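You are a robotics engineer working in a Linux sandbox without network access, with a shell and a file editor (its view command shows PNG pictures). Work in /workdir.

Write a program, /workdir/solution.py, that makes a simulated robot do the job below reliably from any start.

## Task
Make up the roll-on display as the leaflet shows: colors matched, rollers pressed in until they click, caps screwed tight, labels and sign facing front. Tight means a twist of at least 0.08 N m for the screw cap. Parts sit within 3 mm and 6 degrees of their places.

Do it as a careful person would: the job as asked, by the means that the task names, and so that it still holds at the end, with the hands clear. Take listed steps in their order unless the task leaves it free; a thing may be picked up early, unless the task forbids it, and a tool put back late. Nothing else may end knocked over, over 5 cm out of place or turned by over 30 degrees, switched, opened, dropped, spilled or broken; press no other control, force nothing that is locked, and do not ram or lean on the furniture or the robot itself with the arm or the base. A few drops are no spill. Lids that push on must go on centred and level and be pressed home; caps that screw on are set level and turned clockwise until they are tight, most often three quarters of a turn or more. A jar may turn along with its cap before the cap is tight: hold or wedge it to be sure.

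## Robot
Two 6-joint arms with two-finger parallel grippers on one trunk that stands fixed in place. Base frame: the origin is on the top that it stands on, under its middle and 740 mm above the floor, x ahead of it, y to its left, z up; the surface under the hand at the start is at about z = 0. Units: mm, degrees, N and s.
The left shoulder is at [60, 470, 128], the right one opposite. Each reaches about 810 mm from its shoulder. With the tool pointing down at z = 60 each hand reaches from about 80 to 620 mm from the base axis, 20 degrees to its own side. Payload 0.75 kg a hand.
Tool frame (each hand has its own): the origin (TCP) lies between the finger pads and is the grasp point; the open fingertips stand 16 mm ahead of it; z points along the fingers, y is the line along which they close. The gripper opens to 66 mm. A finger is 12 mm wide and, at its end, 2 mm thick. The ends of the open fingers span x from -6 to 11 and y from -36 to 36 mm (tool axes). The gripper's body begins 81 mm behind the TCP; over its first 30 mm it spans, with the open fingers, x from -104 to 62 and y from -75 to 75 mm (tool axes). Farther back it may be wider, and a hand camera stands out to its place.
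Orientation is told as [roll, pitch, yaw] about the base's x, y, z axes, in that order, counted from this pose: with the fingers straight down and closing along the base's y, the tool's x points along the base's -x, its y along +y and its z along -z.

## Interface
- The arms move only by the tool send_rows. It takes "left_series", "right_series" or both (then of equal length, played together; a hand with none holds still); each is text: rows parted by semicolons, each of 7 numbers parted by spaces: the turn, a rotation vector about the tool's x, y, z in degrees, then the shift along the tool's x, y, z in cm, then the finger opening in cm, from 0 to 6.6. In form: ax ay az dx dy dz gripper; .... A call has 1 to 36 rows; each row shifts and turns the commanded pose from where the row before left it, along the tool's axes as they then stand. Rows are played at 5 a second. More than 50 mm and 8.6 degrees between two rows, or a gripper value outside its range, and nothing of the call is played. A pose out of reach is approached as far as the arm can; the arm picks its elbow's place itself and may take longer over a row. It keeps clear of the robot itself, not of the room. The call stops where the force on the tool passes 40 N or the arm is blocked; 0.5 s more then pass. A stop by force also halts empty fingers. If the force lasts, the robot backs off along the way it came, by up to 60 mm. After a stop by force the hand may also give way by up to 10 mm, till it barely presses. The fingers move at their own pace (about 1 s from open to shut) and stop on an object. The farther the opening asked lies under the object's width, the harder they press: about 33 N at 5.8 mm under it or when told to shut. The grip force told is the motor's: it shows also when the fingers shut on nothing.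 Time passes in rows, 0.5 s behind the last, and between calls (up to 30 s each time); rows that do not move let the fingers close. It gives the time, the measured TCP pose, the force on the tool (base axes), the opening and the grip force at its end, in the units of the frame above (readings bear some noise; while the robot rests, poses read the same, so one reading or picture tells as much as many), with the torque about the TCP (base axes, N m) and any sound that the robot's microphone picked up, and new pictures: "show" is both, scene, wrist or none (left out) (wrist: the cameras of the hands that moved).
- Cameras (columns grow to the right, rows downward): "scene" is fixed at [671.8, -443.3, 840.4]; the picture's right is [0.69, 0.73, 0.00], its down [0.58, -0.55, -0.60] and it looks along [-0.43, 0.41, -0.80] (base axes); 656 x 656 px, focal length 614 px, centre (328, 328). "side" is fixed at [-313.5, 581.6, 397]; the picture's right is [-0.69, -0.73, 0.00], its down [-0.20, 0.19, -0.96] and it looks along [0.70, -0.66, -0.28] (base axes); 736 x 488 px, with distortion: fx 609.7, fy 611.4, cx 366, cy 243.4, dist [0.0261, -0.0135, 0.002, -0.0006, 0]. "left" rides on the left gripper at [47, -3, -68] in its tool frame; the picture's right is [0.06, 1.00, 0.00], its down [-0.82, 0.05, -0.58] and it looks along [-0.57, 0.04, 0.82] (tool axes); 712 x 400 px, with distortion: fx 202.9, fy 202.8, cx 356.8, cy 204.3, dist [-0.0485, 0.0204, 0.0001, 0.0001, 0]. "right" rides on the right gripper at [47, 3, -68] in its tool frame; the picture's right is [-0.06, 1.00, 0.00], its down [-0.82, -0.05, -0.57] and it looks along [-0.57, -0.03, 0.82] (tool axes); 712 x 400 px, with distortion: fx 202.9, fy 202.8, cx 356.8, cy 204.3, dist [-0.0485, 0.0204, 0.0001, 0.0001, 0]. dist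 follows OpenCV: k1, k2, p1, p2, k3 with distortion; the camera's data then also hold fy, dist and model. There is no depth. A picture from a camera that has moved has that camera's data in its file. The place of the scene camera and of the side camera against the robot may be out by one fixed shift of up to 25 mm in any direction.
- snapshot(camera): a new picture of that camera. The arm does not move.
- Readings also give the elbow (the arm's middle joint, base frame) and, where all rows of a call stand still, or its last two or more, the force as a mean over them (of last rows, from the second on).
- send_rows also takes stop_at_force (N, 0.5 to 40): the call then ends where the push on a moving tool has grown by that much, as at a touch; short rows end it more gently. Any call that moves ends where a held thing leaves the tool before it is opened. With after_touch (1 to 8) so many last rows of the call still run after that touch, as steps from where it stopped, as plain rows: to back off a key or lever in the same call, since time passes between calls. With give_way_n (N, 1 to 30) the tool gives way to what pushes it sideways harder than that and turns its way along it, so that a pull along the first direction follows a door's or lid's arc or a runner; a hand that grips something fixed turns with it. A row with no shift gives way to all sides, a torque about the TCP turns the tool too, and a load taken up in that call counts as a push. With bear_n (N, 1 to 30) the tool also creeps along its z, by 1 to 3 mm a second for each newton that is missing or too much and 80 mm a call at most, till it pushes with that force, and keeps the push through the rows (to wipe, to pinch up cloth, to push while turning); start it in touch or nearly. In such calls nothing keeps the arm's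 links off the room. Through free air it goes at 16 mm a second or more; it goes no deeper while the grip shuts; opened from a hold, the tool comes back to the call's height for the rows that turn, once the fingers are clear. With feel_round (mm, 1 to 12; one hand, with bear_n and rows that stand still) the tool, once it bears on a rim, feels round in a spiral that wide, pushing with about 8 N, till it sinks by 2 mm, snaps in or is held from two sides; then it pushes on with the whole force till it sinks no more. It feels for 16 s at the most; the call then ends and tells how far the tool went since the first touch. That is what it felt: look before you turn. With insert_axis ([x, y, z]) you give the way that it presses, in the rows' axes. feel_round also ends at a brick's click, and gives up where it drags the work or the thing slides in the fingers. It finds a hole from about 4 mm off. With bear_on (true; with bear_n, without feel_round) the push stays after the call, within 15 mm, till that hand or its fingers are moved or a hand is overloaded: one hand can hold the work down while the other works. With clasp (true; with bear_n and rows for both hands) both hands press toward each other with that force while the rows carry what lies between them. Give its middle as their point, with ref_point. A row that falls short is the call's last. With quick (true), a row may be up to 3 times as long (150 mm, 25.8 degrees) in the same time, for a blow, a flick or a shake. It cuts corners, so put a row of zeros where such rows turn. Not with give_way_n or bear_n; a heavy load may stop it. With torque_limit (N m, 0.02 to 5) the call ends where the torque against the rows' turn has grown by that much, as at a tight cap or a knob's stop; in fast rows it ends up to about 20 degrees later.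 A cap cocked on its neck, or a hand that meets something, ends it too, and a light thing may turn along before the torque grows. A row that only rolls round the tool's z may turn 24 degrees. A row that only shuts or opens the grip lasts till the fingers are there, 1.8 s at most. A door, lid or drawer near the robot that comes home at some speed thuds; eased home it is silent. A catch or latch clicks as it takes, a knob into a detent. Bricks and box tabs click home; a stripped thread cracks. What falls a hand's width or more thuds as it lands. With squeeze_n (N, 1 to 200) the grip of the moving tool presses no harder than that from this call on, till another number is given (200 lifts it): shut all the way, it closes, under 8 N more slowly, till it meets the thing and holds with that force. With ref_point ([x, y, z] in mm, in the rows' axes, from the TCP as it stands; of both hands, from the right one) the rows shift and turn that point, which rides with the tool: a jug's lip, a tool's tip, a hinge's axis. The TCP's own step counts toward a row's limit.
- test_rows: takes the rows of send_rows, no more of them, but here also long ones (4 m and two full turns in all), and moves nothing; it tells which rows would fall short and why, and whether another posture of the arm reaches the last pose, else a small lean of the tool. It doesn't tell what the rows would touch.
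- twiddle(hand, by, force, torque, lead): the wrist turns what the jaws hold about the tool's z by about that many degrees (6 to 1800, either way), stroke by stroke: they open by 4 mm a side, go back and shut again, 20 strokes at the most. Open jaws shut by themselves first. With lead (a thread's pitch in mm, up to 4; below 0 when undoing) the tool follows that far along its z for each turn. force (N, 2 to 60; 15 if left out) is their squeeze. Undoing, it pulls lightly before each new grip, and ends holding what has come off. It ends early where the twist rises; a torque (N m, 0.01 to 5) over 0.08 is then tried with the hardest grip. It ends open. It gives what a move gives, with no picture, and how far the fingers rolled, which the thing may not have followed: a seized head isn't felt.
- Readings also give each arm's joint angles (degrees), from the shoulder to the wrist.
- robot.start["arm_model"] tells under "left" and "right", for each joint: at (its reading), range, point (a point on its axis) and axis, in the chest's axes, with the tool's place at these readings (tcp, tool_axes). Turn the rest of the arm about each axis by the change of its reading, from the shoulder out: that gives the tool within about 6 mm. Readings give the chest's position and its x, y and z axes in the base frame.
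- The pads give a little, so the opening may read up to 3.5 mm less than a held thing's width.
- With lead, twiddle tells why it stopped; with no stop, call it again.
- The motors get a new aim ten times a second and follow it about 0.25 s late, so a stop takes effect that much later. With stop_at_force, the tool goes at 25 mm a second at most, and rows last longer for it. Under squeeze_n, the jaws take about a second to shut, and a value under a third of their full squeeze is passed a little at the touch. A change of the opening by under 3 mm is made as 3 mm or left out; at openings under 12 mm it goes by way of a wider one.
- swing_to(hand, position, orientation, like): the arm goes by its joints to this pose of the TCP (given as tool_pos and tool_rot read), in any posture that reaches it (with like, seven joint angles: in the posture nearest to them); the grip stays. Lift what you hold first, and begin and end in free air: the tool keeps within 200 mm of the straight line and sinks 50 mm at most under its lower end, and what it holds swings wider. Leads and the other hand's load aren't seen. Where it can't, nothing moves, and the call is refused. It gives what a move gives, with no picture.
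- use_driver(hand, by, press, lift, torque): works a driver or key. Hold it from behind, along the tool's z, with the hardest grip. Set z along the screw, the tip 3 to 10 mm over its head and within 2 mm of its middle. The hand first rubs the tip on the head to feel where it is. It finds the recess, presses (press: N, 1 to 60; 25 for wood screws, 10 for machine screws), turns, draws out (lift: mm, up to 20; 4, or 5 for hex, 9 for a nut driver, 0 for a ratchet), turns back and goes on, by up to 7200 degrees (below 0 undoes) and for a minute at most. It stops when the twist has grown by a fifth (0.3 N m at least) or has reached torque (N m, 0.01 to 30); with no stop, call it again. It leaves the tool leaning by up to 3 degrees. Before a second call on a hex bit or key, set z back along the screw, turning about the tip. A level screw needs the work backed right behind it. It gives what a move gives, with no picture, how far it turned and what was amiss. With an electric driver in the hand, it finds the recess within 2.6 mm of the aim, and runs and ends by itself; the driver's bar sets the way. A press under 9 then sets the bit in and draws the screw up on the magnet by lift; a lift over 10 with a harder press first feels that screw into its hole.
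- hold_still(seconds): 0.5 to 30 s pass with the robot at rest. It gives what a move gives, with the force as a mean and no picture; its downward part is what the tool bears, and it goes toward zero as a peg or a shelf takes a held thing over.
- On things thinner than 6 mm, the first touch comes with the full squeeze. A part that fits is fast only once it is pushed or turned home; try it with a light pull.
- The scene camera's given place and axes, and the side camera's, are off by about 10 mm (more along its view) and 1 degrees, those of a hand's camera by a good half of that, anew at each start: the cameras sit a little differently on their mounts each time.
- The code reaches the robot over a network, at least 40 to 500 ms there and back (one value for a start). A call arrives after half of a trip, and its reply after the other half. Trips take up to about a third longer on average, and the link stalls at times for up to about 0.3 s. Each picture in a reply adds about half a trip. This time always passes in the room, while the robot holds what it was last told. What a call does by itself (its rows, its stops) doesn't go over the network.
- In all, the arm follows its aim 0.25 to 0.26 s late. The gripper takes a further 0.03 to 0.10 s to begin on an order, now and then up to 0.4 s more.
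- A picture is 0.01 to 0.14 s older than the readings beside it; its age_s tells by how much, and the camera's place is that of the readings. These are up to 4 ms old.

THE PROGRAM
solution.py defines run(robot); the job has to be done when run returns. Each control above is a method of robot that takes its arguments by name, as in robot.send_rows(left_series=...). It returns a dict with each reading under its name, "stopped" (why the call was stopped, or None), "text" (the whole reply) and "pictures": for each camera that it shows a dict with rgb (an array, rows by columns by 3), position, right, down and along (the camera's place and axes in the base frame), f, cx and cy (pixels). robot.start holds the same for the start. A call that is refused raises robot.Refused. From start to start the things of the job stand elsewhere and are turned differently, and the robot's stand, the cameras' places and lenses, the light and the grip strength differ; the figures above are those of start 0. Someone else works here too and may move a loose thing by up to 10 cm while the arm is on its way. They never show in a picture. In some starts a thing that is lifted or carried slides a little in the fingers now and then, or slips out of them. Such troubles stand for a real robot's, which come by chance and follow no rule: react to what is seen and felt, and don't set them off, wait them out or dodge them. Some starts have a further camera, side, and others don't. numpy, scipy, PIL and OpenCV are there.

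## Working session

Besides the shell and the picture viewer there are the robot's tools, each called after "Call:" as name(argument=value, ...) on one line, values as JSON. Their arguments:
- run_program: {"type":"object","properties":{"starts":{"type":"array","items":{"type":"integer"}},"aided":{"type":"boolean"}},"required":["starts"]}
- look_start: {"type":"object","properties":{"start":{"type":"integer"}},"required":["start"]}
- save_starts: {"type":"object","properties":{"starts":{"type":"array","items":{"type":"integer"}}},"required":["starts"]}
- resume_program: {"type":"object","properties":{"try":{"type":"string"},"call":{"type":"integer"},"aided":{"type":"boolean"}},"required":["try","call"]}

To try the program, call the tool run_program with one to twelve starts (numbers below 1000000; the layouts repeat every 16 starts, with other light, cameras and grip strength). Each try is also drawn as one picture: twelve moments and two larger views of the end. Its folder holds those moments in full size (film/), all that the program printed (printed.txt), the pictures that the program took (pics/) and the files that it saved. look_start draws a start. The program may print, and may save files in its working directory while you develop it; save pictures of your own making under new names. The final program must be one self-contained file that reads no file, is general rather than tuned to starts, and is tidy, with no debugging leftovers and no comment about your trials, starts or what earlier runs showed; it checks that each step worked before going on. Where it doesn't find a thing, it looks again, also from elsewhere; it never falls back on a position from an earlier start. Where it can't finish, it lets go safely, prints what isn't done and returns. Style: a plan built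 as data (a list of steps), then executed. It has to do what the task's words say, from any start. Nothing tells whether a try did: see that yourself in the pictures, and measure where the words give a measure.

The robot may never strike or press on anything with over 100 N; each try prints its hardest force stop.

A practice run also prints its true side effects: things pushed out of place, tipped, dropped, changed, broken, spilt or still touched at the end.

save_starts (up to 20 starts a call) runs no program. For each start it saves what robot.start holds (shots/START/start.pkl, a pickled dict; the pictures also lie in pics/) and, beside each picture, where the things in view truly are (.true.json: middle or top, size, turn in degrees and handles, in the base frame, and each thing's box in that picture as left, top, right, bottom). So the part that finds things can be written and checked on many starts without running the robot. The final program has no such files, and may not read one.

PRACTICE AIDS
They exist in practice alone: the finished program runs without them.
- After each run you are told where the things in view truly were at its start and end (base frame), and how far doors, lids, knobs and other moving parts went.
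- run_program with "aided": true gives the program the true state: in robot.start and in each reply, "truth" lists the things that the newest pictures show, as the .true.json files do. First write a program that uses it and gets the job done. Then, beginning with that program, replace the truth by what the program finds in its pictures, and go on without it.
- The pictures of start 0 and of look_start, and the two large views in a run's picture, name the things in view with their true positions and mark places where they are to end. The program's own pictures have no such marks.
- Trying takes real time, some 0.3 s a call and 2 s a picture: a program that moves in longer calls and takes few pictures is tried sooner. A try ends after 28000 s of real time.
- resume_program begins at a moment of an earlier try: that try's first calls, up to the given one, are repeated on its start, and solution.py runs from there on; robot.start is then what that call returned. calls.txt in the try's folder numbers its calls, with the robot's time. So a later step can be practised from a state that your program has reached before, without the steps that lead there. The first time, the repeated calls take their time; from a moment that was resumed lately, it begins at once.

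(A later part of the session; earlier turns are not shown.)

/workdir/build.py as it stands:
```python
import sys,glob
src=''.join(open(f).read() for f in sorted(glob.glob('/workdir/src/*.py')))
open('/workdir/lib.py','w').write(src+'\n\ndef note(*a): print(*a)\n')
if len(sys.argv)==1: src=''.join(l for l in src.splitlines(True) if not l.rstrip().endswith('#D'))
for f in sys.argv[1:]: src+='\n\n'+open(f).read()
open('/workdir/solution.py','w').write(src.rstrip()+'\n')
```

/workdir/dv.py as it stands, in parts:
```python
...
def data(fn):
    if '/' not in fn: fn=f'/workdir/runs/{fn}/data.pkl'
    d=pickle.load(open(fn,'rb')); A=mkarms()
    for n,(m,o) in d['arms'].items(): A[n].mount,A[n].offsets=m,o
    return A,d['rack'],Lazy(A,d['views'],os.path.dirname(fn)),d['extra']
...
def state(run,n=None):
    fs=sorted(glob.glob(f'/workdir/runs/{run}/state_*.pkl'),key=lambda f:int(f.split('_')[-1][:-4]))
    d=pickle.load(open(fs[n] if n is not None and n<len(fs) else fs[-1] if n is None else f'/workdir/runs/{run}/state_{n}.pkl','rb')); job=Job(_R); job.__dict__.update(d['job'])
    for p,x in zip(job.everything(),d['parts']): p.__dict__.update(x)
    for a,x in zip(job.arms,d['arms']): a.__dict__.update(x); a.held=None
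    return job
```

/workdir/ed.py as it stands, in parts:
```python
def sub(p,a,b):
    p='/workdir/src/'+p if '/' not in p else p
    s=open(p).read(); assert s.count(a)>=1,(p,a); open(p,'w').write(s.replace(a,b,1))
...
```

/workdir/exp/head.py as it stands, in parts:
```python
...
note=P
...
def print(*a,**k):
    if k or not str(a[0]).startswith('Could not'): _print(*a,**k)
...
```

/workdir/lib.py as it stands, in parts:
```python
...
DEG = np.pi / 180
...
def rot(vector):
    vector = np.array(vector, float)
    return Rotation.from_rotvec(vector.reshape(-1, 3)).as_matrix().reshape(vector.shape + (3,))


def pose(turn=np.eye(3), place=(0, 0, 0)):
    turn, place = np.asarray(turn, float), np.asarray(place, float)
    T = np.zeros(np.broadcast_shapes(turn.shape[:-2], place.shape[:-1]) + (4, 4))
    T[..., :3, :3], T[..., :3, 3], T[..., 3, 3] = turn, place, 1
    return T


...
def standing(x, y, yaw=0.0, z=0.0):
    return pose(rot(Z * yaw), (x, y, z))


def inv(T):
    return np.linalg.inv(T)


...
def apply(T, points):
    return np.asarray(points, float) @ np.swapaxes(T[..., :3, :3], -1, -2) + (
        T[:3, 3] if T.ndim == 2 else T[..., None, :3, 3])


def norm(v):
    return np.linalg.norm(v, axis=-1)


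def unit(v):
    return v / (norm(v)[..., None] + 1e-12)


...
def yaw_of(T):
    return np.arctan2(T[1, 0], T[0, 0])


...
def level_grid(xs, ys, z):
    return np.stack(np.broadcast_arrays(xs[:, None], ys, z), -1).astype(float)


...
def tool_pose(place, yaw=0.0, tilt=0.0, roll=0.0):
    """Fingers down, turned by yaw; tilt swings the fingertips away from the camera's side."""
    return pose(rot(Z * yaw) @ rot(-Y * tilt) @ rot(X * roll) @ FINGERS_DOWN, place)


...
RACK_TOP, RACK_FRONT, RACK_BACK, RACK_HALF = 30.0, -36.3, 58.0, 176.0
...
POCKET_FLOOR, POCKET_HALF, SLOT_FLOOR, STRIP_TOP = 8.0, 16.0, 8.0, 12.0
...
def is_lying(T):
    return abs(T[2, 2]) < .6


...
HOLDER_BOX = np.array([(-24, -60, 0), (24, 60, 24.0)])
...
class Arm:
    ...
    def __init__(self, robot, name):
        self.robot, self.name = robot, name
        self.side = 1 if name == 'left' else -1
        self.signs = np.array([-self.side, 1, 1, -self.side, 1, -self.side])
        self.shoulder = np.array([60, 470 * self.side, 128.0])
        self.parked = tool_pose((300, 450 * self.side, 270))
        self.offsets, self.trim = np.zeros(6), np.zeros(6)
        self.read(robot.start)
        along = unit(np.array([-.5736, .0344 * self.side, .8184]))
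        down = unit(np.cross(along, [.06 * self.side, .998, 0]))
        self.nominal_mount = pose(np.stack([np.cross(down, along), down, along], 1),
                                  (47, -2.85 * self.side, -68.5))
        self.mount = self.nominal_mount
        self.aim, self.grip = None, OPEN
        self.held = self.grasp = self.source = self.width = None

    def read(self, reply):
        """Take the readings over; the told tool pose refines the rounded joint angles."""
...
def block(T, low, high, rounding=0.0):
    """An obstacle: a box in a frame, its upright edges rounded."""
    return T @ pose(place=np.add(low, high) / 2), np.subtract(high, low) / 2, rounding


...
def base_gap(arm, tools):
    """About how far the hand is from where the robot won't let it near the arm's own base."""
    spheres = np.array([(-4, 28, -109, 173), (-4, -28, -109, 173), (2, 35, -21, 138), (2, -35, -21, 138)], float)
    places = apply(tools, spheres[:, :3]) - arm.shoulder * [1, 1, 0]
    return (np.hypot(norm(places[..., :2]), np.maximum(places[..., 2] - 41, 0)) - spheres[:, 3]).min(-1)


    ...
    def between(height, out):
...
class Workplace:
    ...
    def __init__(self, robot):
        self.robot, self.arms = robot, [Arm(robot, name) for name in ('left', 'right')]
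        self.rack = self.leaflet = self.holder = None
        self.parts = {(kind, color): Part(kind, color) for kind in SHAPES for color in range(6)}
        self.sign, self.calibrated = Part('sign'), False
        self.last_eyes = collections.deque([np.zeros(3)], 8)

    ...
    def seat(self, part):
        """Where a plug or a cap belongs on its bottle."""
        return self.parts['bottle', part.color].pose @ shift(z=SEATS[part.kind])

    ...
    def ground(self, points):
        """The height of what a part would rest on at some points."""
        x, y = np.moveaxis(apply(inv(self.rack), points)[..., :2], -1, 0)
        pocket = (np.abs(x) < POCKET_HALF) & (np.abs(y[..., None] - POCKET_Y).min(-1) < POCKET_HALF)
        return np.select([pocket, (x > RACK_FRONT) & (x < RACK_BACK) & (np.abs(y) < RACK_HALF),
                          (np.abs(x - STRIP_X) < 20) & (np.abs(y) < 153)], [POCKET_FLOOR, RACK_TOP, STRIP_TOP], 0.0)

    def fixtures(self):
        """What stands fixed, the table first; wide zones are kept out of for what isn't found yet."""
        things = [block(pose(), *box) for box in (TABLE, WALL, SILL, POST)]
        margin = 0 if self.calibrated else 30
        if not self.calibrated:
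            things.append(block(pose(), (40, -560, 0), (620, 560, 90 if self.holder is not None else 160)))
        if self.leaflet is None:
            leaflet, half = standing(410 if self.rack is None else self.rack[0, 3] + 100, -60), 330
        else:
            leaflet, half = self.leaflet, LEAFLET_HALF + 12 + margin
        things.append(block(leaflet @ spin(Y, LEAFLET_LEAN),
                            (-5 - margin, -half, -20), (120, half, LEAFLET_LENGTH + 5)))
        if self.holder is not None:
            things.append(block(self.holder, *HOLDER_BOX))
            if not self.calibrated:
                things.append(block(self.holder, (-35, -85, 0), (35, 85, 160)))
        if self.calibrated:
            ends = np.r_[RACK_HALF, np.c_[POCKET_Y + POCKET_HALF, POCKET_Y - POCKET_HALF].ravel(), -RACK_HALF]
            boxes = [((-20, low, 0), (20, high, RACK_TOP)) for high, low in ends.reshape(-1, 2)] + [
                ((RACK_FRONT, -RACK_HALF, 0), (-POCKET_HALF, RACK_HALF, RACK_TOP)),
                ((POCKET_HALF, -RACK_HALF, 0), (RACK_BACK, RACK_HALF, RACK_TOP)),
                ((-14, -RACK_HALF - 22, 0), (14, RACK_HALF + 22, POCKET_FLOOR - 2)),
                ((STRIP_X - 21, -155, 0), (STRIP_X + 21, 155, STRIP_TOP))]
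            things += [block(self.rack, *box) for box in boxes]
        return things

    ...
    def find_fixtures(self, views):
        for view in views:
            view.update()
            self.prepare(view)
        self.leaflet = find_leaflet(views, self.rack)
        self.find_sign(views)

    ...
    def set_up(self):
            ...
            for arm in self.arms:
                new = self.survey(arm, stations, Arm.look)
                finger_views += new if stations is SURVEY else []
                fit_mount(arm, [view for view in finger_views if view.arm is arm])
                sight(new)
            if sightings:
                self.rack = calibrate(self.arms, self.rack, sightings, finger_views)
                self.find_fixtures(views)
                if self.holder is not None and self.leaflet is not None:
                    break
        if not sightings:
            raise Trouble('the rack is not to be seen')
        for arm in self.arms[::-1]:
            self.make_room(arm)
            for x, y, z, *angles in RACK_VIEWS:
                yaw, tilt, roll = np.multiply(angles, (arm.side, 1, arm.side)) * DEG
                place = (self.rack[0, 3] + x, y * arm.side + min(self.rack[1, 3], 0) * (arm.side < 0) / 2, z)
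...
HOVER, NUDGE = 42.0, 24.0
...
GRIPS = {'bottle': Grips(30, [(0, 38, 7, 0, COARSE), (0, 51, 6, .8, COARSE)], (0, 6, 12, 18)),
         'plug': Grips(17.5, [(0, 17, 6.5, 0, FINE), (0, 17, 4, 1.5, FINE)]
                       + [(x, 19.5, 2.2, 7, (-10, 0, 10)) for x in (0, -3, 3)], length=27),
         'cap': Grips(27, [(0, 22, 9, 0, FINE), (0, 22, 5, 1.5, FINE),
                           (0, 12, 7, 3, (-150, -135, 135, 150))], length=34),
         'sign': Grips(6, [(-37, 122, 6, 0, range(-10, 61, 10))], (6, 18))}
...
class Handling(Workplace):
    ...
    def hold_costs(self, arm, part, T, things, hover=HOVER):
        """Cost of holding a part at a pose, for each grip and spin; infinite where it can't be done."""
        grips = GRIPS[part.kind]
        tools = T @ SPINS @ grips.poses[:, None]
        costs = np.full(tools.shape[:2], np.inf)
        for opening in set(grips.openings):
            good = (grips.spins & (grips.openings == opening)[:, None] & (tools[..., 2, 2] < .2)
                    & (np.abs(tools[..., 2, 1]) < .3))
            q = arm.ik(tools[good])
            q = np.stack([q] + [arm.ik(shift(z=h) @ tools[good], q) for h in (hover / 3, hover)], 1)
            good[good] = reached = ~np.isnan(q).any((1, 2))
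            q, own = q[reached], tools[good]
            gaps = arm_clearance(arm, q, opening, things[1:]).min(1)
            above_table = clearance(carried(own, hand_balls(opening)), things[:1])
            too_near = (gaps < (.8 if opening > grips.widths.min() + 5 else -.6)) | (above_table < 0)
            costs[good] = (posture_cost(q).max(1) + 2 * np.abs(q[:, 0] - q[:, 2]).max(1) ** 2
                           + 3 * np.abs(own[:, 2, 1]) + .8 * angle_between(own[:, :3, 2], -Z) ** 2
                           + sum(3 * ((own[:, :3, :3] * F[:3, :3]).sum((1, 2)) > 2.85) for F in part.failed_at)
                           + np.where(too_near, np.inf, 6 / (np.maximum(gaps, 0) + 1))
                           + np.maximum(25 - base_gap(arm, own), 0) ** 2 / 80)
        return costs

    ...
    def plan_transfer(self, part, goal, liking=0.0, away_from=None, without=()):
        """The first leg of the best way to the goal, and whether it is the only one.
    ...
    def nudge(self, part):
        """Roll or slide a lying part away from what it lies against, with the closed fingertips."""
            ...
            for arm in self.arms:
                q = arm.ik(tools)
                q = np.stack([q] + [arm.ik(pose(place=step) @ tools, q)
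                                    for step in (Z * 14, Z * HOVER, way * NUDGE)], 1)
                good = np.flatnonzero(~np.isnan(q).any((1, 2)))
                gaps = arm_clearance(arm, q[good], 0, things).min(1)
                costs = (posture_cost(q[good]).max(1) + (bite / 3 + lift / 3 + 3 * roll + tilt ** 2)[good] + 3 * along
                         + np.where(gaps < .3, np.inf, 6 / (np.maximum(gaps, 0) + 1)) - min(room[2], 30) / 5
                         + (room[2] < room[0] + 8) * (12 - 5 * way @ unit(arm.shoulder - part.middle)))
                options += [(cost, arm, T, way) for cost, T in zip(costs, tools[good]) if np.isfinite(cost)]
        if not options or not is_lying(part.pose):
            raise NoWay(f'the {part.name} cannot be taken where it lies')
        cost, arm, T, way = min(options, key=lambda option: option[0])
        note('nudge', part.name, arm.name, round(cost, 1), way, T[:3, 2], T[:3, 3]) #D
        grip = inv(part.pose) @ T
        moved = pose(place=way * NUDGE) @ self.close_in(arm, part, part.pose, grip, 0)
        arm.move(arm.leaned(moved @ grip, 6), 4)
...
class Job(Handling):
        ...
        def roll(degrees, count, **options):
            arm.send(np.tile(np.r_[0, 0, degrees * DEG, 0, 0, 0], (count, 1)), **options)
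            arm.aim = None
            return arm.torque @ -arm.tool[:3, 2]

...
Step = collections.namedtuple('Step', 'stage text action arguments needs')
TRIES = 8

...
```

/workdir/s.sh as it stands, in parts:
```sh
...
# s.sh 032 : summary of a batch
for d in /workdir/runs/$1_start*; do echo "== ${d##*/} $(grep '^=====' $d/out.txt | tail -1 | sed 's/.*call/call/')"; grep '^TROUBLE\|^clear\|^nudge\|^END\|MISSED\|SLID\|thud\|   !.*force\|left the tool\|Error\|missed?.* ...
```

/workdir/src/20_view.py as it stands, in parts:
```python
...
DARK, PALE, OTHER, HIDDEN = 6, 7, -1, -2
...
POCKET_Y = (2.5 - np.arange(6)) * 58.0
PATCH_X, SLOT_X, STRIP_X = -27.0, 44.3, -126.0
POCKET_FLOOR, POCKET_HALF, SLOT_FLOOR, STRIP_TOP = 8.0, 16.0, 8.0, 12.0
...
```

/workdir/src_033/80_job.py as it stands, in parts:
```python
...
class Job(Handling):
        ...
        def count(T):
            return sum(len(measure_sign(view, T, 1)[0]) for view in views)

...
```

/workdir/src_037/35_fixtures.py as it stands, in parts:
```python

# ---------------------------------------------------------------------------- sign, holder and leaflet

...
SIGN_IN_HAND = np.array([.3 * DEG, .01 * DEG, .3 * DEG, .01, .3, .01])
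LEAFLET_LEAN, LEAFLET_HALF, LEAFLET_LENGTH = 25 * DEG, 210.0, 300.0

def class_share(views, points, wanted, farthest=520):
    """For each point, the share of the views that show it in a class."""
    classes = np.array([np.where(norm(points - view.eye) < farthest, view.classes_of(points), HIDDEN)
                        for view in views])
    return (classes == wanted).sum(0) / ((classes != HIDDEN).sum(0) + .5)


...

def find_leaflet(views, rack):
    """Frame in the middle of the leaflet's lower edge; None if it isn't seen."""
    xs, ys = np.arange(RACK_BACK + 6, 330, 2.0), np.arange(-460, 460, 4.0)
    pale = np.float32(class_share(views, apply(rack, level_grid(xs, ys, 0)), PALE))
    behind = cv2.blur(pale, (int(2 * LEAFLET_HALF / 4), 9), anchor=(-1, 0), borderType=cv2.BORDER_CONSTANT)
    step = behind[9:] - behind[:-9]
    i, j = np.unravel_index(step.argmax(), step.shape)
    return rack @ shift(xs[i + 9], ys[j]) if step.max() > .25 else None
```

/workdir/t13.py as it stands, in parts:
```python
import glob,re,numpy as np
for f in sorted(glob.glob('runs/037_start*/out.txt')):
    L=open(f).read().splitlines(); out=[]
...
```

```bash
cd /workdir && cp -r src src_040 && cat ed.py && cat > p1.py <<'E'
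from ed import *
sub('20_view.py','PATCH_X, SLOT_X, STRIP_X = -27.0, 44.3, -126.0','PATCH_X, SLOT_X = -27.0, 44.3')
sub('35_fixtures.py','sign, holder and leaflet','sign, holder, strip and leaflet')
sub('35_fixtures.py','LEAFLET_LEAN, LEAFLET_HALF,','''STRIP_BOX, STRIP_HOLES = np.array([(-21, -155, 0), (21, 155, STRIP_TOP)]), np.outer(np.arange(6) - 2.5, 53 * Y)
LEAFLET_LEAN, LEAFLET_HALF,''')
sub('35_fixtures.py','def find_leaflet(views, rack):','''def find_strip(views):
    """Pose of the wooden strip, by its row of dark holes; None if it isn't seen."""
    cell, yaws = 2.0, np.arange(-90, 90, .5) * DEG
    grid = level_grid(np.arange(0, 640, cell), np.arange(-560, 560, cell), STRIP_TOP)
    radii = norm(level_grid(*[np.arange(-8, 9) * cell] * 2, 0))
    inner, outer = radii < 6.5, (radii > 10) & (radii < 16)
    holes = cv2.filter2D(np.float32(class_share(views, grid, DARK, 400)), -1,
                         np.float32(inner / inner.sum() - outer / outer.sum()))
    options = []
    for yaw in yaws:
        steps = np.int32(np.round(STRIP_HOLES @ rot(Z * yaw).T / cell))[:, :2]
        match = np.mean([np.roll(holes, step, (0, 1)) for step in steps], 0)
        options.append((match.max(), standing(*grid.reshape(-1, 3)[match.argmax(), :2], yaw)))
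    match, T = max(options, key=lambda option: option[0])
    note('strip', round(match, 2), T[:2, 3], round(yaw_of(T) / DEG, 1)) #D
    return T if match > .3 else None


def find_leaflet(views, rack):''')
E
python3 p1.py && python3 build.py exp/head.py && cat > t16.py <<'E'
from dv import *
import sys,time,lib
lib.note=lambda *a: globals().__setitem__('LAST',a)
for run in sorted(sum((glob.glob(f'runs/{k}_start*') for k in sys.argv[1:]),[])):
    try:
        A,rack,V,ex=data(run+'/data.pkl')
        txt=open(run+'/out.txt').read().split('\ncal ')[0]; n=txt.count('   pic ')
        t=time.time(); T=find_strip(V[0:n]); t=time.time()-t; m=LAST[1]
        T12=find_strip(V[0:12]); m12=LAST[1]
        r=inv(rack)@T
        print(run[5:],n,'match',m,m12,'rel',r[:2,3].round(1),round(yaw_of(r)/DEG,1),'12:',None if T12 is None else (T12[:2,3]-T[:2,3]),round(t,1),flush=True)
    except Exception as e: print(run,'ERR',repr(e)[:80])
E
(timeout 550 python3 t16.py 040 033 > a.txt &  timeout 550 python3 t16.py 037 038 > b.txt; wait); cat a.txt b.txt
```

```text
def sub(p,a,b):
    p='/workdir/src/'+p if '/' not in p else p
    s=open(p).read(); assert s.count(a)>=1,(p,a); open(p,'w').write(s.replace(a,b,1))
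def between(p,a,b,new):
    p='/workdir/src/'+p if '/' not in p else p
    s=open(p).read(); i=s.index(a); j=s.index(b,i) if b else len(s); open(p,'w').write(s[:i]+new+s[j:])
033_start1 27 match 0.68 0.71 rel [-125.8   -1.2] -0.2 12: [2. 0.] 1.3
033_start10 27 match 0.71 0.71 rel [-125.1   -0.8] 0.4 12: [0. 0.] 1.1
033_start11 27 match 0.67 0.69 rel [-125.7   -1.7] -0.4 12: [2. 0.] 1.1
033_start12 27 match 0.72 0.7 rel [-124.9   -0.3] -0.1 12: [0. 0.] 1.1
033_start13 27 match 0.68 0.67 rel [-125.7   -0.4] 0.0 12: [2. 0.] 1.1
033_start14 27 match 0.67 0.74 rel [-125.3   -1.3] -0.3 12: [2. 0.] 1.2
033_start15 27 match 0.72 0.68 rel [-92.1 -42.3] -4.1 12: [2. 0.] 1.2
033_start4 27 match 0.72 0.65 rel [-125.    -0.4] 0.1 12: [0. 0.] 1.2
033_start5 27 match 0.71 0.68 rel [-125.6    0.7] -0.3 12: [2. 0.] 1.2
033_start6 27 match 0.72 0.7 rel [-126.    -0.7] -0.3 12: [2. 0.] 1.3
033_start7 27 match 0.59 0.7 rel [-125.8   -0. ] -0.4 12: [2. 0.] 1.3
033_start9 27 match 0.68 0.76 rel [-124.6   -0.1] -0.3 12: [0. 0.] 1.3
040_start40 27 match 0.76 0.76 rel [-126.2   -0.7] -0.1 12: [2. 0.] 1.3
040_start41 27 match 0.68 0.75 rel [-124.8   -0.6] -0.3 12: [0. 0.] 1.2
040_start42 27 match 0.72 0.71 rel [-125.    -0.8] 0.4 12: [0. 0.] 1.2
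040_start43 27 match 0.66 0.71 rel [-125.5   -0.9] 0.1 12: [2. 0.] 1.2
040_start44 27 match 0.73 0.71 rel [-124.6   -0.4] -0.2 12: [0. 0.] 1.2
040_start45 27 match 0.7 0.66 rel [-125.7   -0.4] -0.0 12: [2. 0.] 1.2
040_start46 27 match 0.6 0.67 rel [-125.3   -1.3] -0.4 12: [2. 2.] 1.2
040_start47 27 match 0.73 0.71 rel [-92.3 -42.3] -4.1 12: [2. 0.] 1.2
040_start48 27 match 0.7 0.75 rel [-126.2    0.6] -0.1 12: [2. 0.] 1.2
040_start49 27 match 0.73 0.76 rel [-125.9   -1.3] -0.2 12: [2. 2.] 1.1
040_start50 27 match 0.74 0.69 rel [-124.7   -0.8] 0.1 12: [0. 0.] 1.2
040_start55 27 match 0.69 0.74 rel [-125.4   -0.3] 0.0 12: [2. 0.] 1.2
037_start16 27 match 0.68 0.74 rel [-126.    -1.4] -0.1 12: [2. 2.] 1.2
037_start17 27 match 0.7 0.74 rel [-125.8    0.5] -0.2 12: [ 2. -2.] 1.1
037_start18 27 match 0.76 0.7 rel [-124.9   -0.7] 0.1 12: [0. 0.] 1.1
037_start19 27 match 0.67 0.66 rel [-125.1    0.8] -0.0 12: [0. 0.] 1.1
037_start20 27 match 0.78 0.77 rel [-125.1   -0.5] -0.4 12: [0. 0.] 1.1
037_start21 27 match 0.67 0.62 rel [-125.5   -1.1] -0.4 12: [2. 2.] 1.2
037_start22 27 match 0.74 0.73 rel [-124.2   -1. ] -0.3 12: [0. 0.] 1.1
037_start23 27 match 0.66 0.74 rel [-126.    -0.5] -0.4 12: [2. 0.] 1.2
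037_start24 27 match 0.67 0.68 rel [-124.4   -0.2] -0.1 12: [0. 0.] 1.3
037_start29 27 match 0.69 0.66 rel [-125.4   -0.4] -0.0 12: [2. 0.] 1.2
037_start30 27 match 0.65 0.74 rel [-125.4   -1.2] -0.3 12: [2. 0.] 1.3
037_start31 27 match 0.74 0.73 rel [-92.5 -42.3] -4.0 12: [2. 0.] 1.3
038_start25 27 match 0.67 0.72 rel [-125.   -0.] -0.2 12: [2. 0.] 1.3
038_start26 27 match 0.74 0.73 rel [-124.8   -1. ] 0.4 12: [0. 2.] 1.2
038_start27 27 match 0.67 0.71 rel [-125.7   -1.3] 0.1 12: [2. 2.] 1.2
038_start28 27 match 0.76 0.75 rel [-124.8   -0.3] -0.1 12: [0. 0.] 1.2
038_start32 27 match 0.71 0.75 rel [-125.8    0.8] -0.1 12: [2. 0.] 1.2
038_start33 27 match 0.69 0.72 rel [-125.8    0.5] -0.2 12: [2. 0.] 1.2
038_start34 27 match 0.72 0.67 rel [-124.8   -0.1] -0.0 12: [0. 0.] 1.2
038_start35 27 match 0.66 0.65 rel [-125.    -0.6] 0.1 12: [0. 0.] 1.2
038_start36 27 match 0.73 0.68 rel [-125.2   -0.4] -0.4 12: [0. 0.] 1.1
038_start37 27 match 0.69 0.65 rel [-125.1   -0. ] -0.3 12: [2. 0.] 1.1
038_start38 27 match 0.73 0.7 rel [-126.    -0.5] -0.4 12: [2. 0.] 1.2
038_start39 27 match 0.7 0.76 rel [-125.4   -0.1] 0.0 12: [2. 0.] 1.2
```

```bash
cd /workdir && cat > p1.py <<'E'
from ed import *
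sub('60_scene.py','self.rack = self.leaflet = self.holder = None','self.rack = self.leaflet = self.holder = self.strip = None')
between('60_scene.py','        return np.select([pocket, (x > RACK_FRONT)','    def fixtures','''        strip = self.strip is not None and (np.abs(apply(inv(self.strip), points)) < STRIP_BOX[1] - 2)[..., :2].all(-1)
        return np.select([pocket, (x > RACK_FRONT) & (x < RACK_BACK) & (np.abs(y) < RACK_HALF), strip],
                         [POCKET_FLOOR, RACK_TOP, STRIP_TOP], 0.0)

''')
sub('60_scene.py','''                ((-14, -RACK_HALF - 22, 0), (14, RACK_HALF + 22, POCKET_FLOOR - 2)),
                ((STRIP_X - 21, -155, 0), (STRIP_X + 21, 155, STRIP_TOP))]
''','''                ((-14, -RACK_HALF - 22, 0), (14, RACK_HALF + 22, POCKET_FLOOR - 2))]
''')
sub('60_scene.py','''        if self.holder is not None:
            things.append(block(self.holder, *HOLDER_BOX))''','''        if self.strip is not None:
            things.append(block(self.strip, *STRIP_BOX))
        if self.holder is not None:
            things.append(block(self.holder, *HOLDER_BOX))''')
sub('60_scene.py','self.leaflet = find_leaflet(views, self.rack)','self.leaflet, self.strip = find_leaflet(views, self.rack), find_strip(views)')
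sub('60_scene.py','if self.holder is not None and self.leaflet is not None:','if all(thing is not None for thing in (self.holder, self.leaflet, self.strip)):')
sub('70_handling.py','''            too_near = (gaps < (.8 if opening > grips.widths.min() + 5 else -.6)) | (above_table < 0)
''','''            failed = np.reshape(part.failed_at, (-1, 1, 4, 4))
            alike = (own[:, :3, :3] * failed[..., :3, :3]).sum((2, 3)) > 2.85
            given_up = is_lying(T) & ((alike & (norm(own[:, :3, 3] - failed[..., :3, 3]) < 10)).sum(0) > 2)
            too_near = (gaps < (.8 if opening > grips.widths.min() + 5 else -.6)) | (above_table < 0)
''')
sub('70_handling.py','''                           + sum(3 * ((own[:, :3, :3] * F[:3, :3]).sum((1, 2)) > 2.85) for F in part.failed_at)
                           + np.where(too_near, np.inf, 6 / (np.maximum(gaps, 0) + 1))
''','''                           + np.where(too_near | given_up, np.inf, 3 * alike.sum(0) + 6 / (np.maximum(gaps, 0) + 1))
''')
sub('70_handling.py',"(12 - 5 * way @ unit(arm.shoulder - part.middle)))","(12 - 5 * way @ unit(arm.handy - part.middle)))")
sub('40_arm.py','''        self.parked = tool_pose((300, 450 * self.side, 270))
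''','''        self.parked = tool_pose((300, 450 * self.side, 270))
        self.handy = np.array([280, 330 * self.side, 0.0])  # the middle of its easy reach
''')
sub('80_job.py','TRIES = 8','TRIES = 10')
E
python3 p1.py && python3 build.py exp/head.py && grep -n 'STRIP_X' src/*.py; cat > t16.py <<'E'
from dv import *
import lib,time
job=state('040_start46',1129)
A,rack,V,ex=data('040_start46')
job.strip=find_strip(V[0:27])
print(job.ground(np.array([275.,-80,0])),job.ground(np.array([[275.,-80,0],[200,0,0],[400,7,0]])),job.ground(np.zeros((3,2,3))).shape)
cap=job.parts['cap',1]; print(cap.middle,is_lying(cap.pose),len(cap.failed_at))
class Stop(Exception): pass
def ci(*a,**k): raise Stop
job.close_in=ci
for step in range(3):
    try: leg,d=job.plan_transfer(cap,job.seat(cap),np.abs(GRIPS['cap'].tilts)/60); print('base gap',base_gap(leg.arm,leg.source@leg.grip)); break
    except NoWay as e: print(e)
    N=[]; lib.note=lambda *a:(N.append(a),print(*a))
    try: job.nudge(cap)
    except Stop: cap.pose=pose(place=N[-1][4]*NUDGE)@cap.pose; print(cap.middle)
for k in range(4):
    cap.failed_at.append(leg.source@leg.grip)
    try: leg,d=job.plan_transfer(cap,job.seat(cap),np.abs(GRIPS['cap'].tilts)/60)
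    except NoWay as e: print(e); break
job.strip=None; print(job.ground(np.array([275.,-80,0])),job.ground(np.zeros((3,2,3))).shape)
E
timeout 500 python3 t16.py
```

```text
strip 0.6 [274. -80.] 0.0
12.0 [12.  0.  8.] (3, 2)
[ 201.35 -535.04   14.15] True 1
no grip on the rose cap was found
nudge rose cap right 5.3 [0.26 0.97 0.  ] [-0.09 -0.33 -0.94] [ 200.54 -551.18   29.75]
[ 207.56 -511.86   14.15]
plan rose cap right relay 12.29 grip 52 tilts [-15, 0] [180.  -77.   13.5]
base gap 24.65597313866735
plan rose cap right relay 14.33 grip 52 tilts [-45, 15] [ 180.  -137.    13.5]
plan rose cap right relay 15.2 grip 52 tilts [-15, 15] [ 180.  -137.    13.5]
plan rose cap right relay 17.33 grip 52 tilts [-45, 15] [ 180.  -137.    13.5]
plan rose cap right relay 18.2 grip 52 tilts [-15, 15] [ 180.  -137.    13.5]
0.0 (3, 2)
```

```bash
cd /workdir && f() { sed 's/np.float64//g; s/array//g; s/np\.//g; s/  */ /g' | cut -c1-130; }; n=$(grep -n 'does not go down' runs/040_start49/out.txt | cut -d: -f1); sed -n "$((n-42)),$((n+22))p" runs/040_start49/out.txt | grep -v ' pic \|held \[' | f; echo; n=$(grep -n 'MISSED the hole mint bottle' runs/040_start50/out.txt | head -1 | cut -d: -f1); sed -n "$((n-18)),$((n+40))p" runs/040_start50/out.txt | grep -v ' pic \|held \[' | f
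```

```text
 sink 14.5 [-0.6 0.8 16. ] [ 0.9 -3.5 1.2]
 touch 0.0 [-0.2 0.6 0.4] [-0.1 -0.5 0.7]
 touch -2.5 [-0.1 0.3 -0.4] [-3. 4.2 0.7]
 touch -5.0 [ 0.2 -0.4 -0.5] [ 0.3 -0.4 12.5]
 refit rose bottle 29 0.92
 rack 66 [ 0.1 -0.1 0.1]
check bottle (([-0. , -0.1, -0. ]), ([ 1.6, -0.6, -0.6]), ([ 1., nan, nan, nan]))
===== stand the rose bottle in its pocket call 154 wall 361
locate orange bottle 1 [((0.91), ([512.9, 313.6, 37.5]), False_), ((0.91), ([513. , 313.6, 37.4]), False_)]
logo [0. nan nan 0.7]
plan orange bottle left direct 1.07 grip 3 tilts [0, 0] [351.7 0.8 8. ]
 refit orange bottle 28 0.83
 hover [-0. 0.1 0.4] [-0.5 -0.3 -0.6]
 refit orange bottle 21 0.84
 hover [0. 0. 0.] [-0.2 -0.4 -0.8]
 at [-0. -0.2 0. ] [-0.7 -0.1 -0.5] 45.15250717248408
 shut 29.2 33.0
 in hand [ 0. 0.2 -0. ] [ 0.1 -0. 0. ] 29.2
 in hand [-0.1 -0.1 -0.1] [ 0. -0. 0.] 29.2
 in hand [-0. -0.1 -0.1] [-0. 0. -0.] 29.2
 rack 27 [ 0.1 -1.5 -0.2]
 sink 22.0 [ 0.9 -1.6 24.8] [ 3.4 -5.6 0.2]
 sink 19.5 [ 2.2 -1.7 24.7] [ 4.6 -6.1 0.6]
 MISSED the hole orange bottle
 in hand [-0.1 0. -0.1] [-0. 0. 0.] 29.2
 sink 22.0 [ 0.4 -1.1 19.8] [ 2.7 -2.8 1.7]
 sink 19.5 [ 0.5 -1.2 19.9] [-2.9 5.4 -2.5]
 sink 17.0 [ 0.7 -0.5 18.9] [-1.9 7.2 9. ]
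 sink 14.5 [ 0.7 -0.5 18.8] [-1. 6.4 16.9]
 touch 0.0 [ 0.5 -0.8 18.3] [-5.9 9.7 22.4]
TROUBLE stand the orange bottle in its pocket | the orange bottle does not go down into its pocket
 in hand [ 0.1 0.6 -0. ] [-0. 0. -0.] 29.2
 touch 20.0 [-0.3 -0.2 18.3] [-0.7 0. 0. ]
 touch 17.5 [-0.5 0.3 14.1] [-0.2 3. -0.2]
 touch 15.0 [-0.8 -1.2 13.1] [ 0.3 -4.3 -0.7]
 touch 12.5 [-0.7 -1. 12.6] [ 0. -4.7 -1.2]
 touch 10.0 [ 0.9 -0.9 8.8] [-0.6 -1.1 1. ]
 touch 7.5 [-0.4 -0.1 6.2] [-0.5 0.3 -0.2]
 touch 5.0 [0.7 0.7 3.6] [-0.4 0.5 -0.4]
 touch 2.5 [ 0.3 -1. 2.5] [ 0.6 -0.7 -1.6]
 touch 0.0 [-1.1 -1.6 0.7] [-0.5 -0.4 10.9]
missed? lemon plug False
locate lemon bottle 1 [((0.81), ([287.9, 255.8, 38.4]), False_), ((0.81), ([288.5, 255.3, 37.5]), False_)]
logo [ 0. 0. nan 1.]
plan lemon bottle left direct 1.78 grip 4 tilts [15, 15] [352. -57.2 8. ]
 refit lemon bottle 31 0.87
 hover [-0.1 0.1 -0.1] [-0. -0.2 -0.7]
 refit lemon bottle 36 0.89

 refit mint bottle 24 0.93
 hover [0. 0. 0.7] [ 0.4 1. -0.8]
 at [ 0. 0.1 -0.1] [-0.3 0.5 -0.6] 59.77442575958821
 shut 29.0 32.7
 in hand [-0.1 0.3 0.1] [-0.3 0. -0.1] 29.0
 in hand [-0. 0.1 0. ] [0.2 0. 0.1] 29.0
 in hand [ 0. -0. 0.] [ 0. -0. -0.] 29.0
 rack 13 [ 2.2 -0.7 0.5]
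 sink 22.0 [ 0.5 -0. 21. ] [ 3.8 -5.8 -1.8]
 sink 19.5 [ 0.7 0.1 20.1] [ 3.7 -6.6 0.1]
 sink 17.0 [ 1.1 -1.1 18.7] [ 3.8 -4.5 -0.3]
 sink 14.5 [ 1.1 -0.9 18.8] [1. 0.8 2.7]
 MISSED the hole mint bottle
 in hand [-0. -0. -0.] [-0. -0. -0.1] 29.0
 sink 20.8 [ 0.8 -1.6 19. ] [ 1.4 -2.1 -1.1]
 sink 17.7 [ 0.7 -1.8 19.3] [ 3.9 -6.8 -0.4]
 sink 14.5 [ 0.6 -3.2 19.5] [-0.5 4.1 0.7]
 MISSED the hole mint bottle
 in hand [ 0. 0. -0.1] [ 0. 0. -0.] 29.0
 sink 20.8 [ 0.1 1.8 22.3] [-2.5 3.7 1.1]
 sink 17.7 [ 0.1 0.3 20.1] [ 1.1 -1.3 3.8]
 sink 14.5 [ 0.1 0.1 19.7] [ 0.8 -0.8 5.1]
 MISSED the hole mint bottle
 in hand [-0.1 -0.1 0. ] [-0. 0. -0.] 29.0
 sink 20.8 [ 2.4 0.3 21. ] [ 2. -3.8 0. ]
 sink 17.7 [ 1.4 -1.4 17. ] [-1.1 1.4 0.1]
 sink 14.5 [ 1.3 -1.2 14.2] [ 1.9 -4.9 2.2]
 touch 0.0 [ 1.2 -1.3 2.3] [ 1.5 -2.8 2.1]
 touch -2.5 [ 1.4 -1. 0.6] [ 3.7 -5. 3. ]
 refit mint bottle 25 0.85
 rack 91 [ 0.2 -0.3 0.1]
check bottle (([-0. , -0.2, -0.1]), ([ 1.5, 0.5, -1. ]), ([ 1., nan, nan, nan]))
===== stand the mint bottle in its pocket call 274 wall 475
locate juniper bottle 1 [((0.77), ([247.2, 402.4, 36.7]), False_), ((0.76), ([247.2, 402.5, 37. ]), False_)]
logo [ 0. nan nan 1.]
plan juniper bottle left relay 4.47 grip 3 tilts [0, 0] [160. 0. 0.]
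 refit juniper bottle 0 0.45
TROUBLE stand the juniper bottle in its pocket | the juniper bottle has left its place
find juniper bottle 0.55 None
```

```bash
cd /workdir && python3 build.py && awk 'length>120' solution.py | wc -l && python3 -m pyflakes solution.py 2>&1 | head; python3 build.py exp/head.py && python3 -m py_compile solution.py
```

```text
0
python3.13: No module named pyflakes
```

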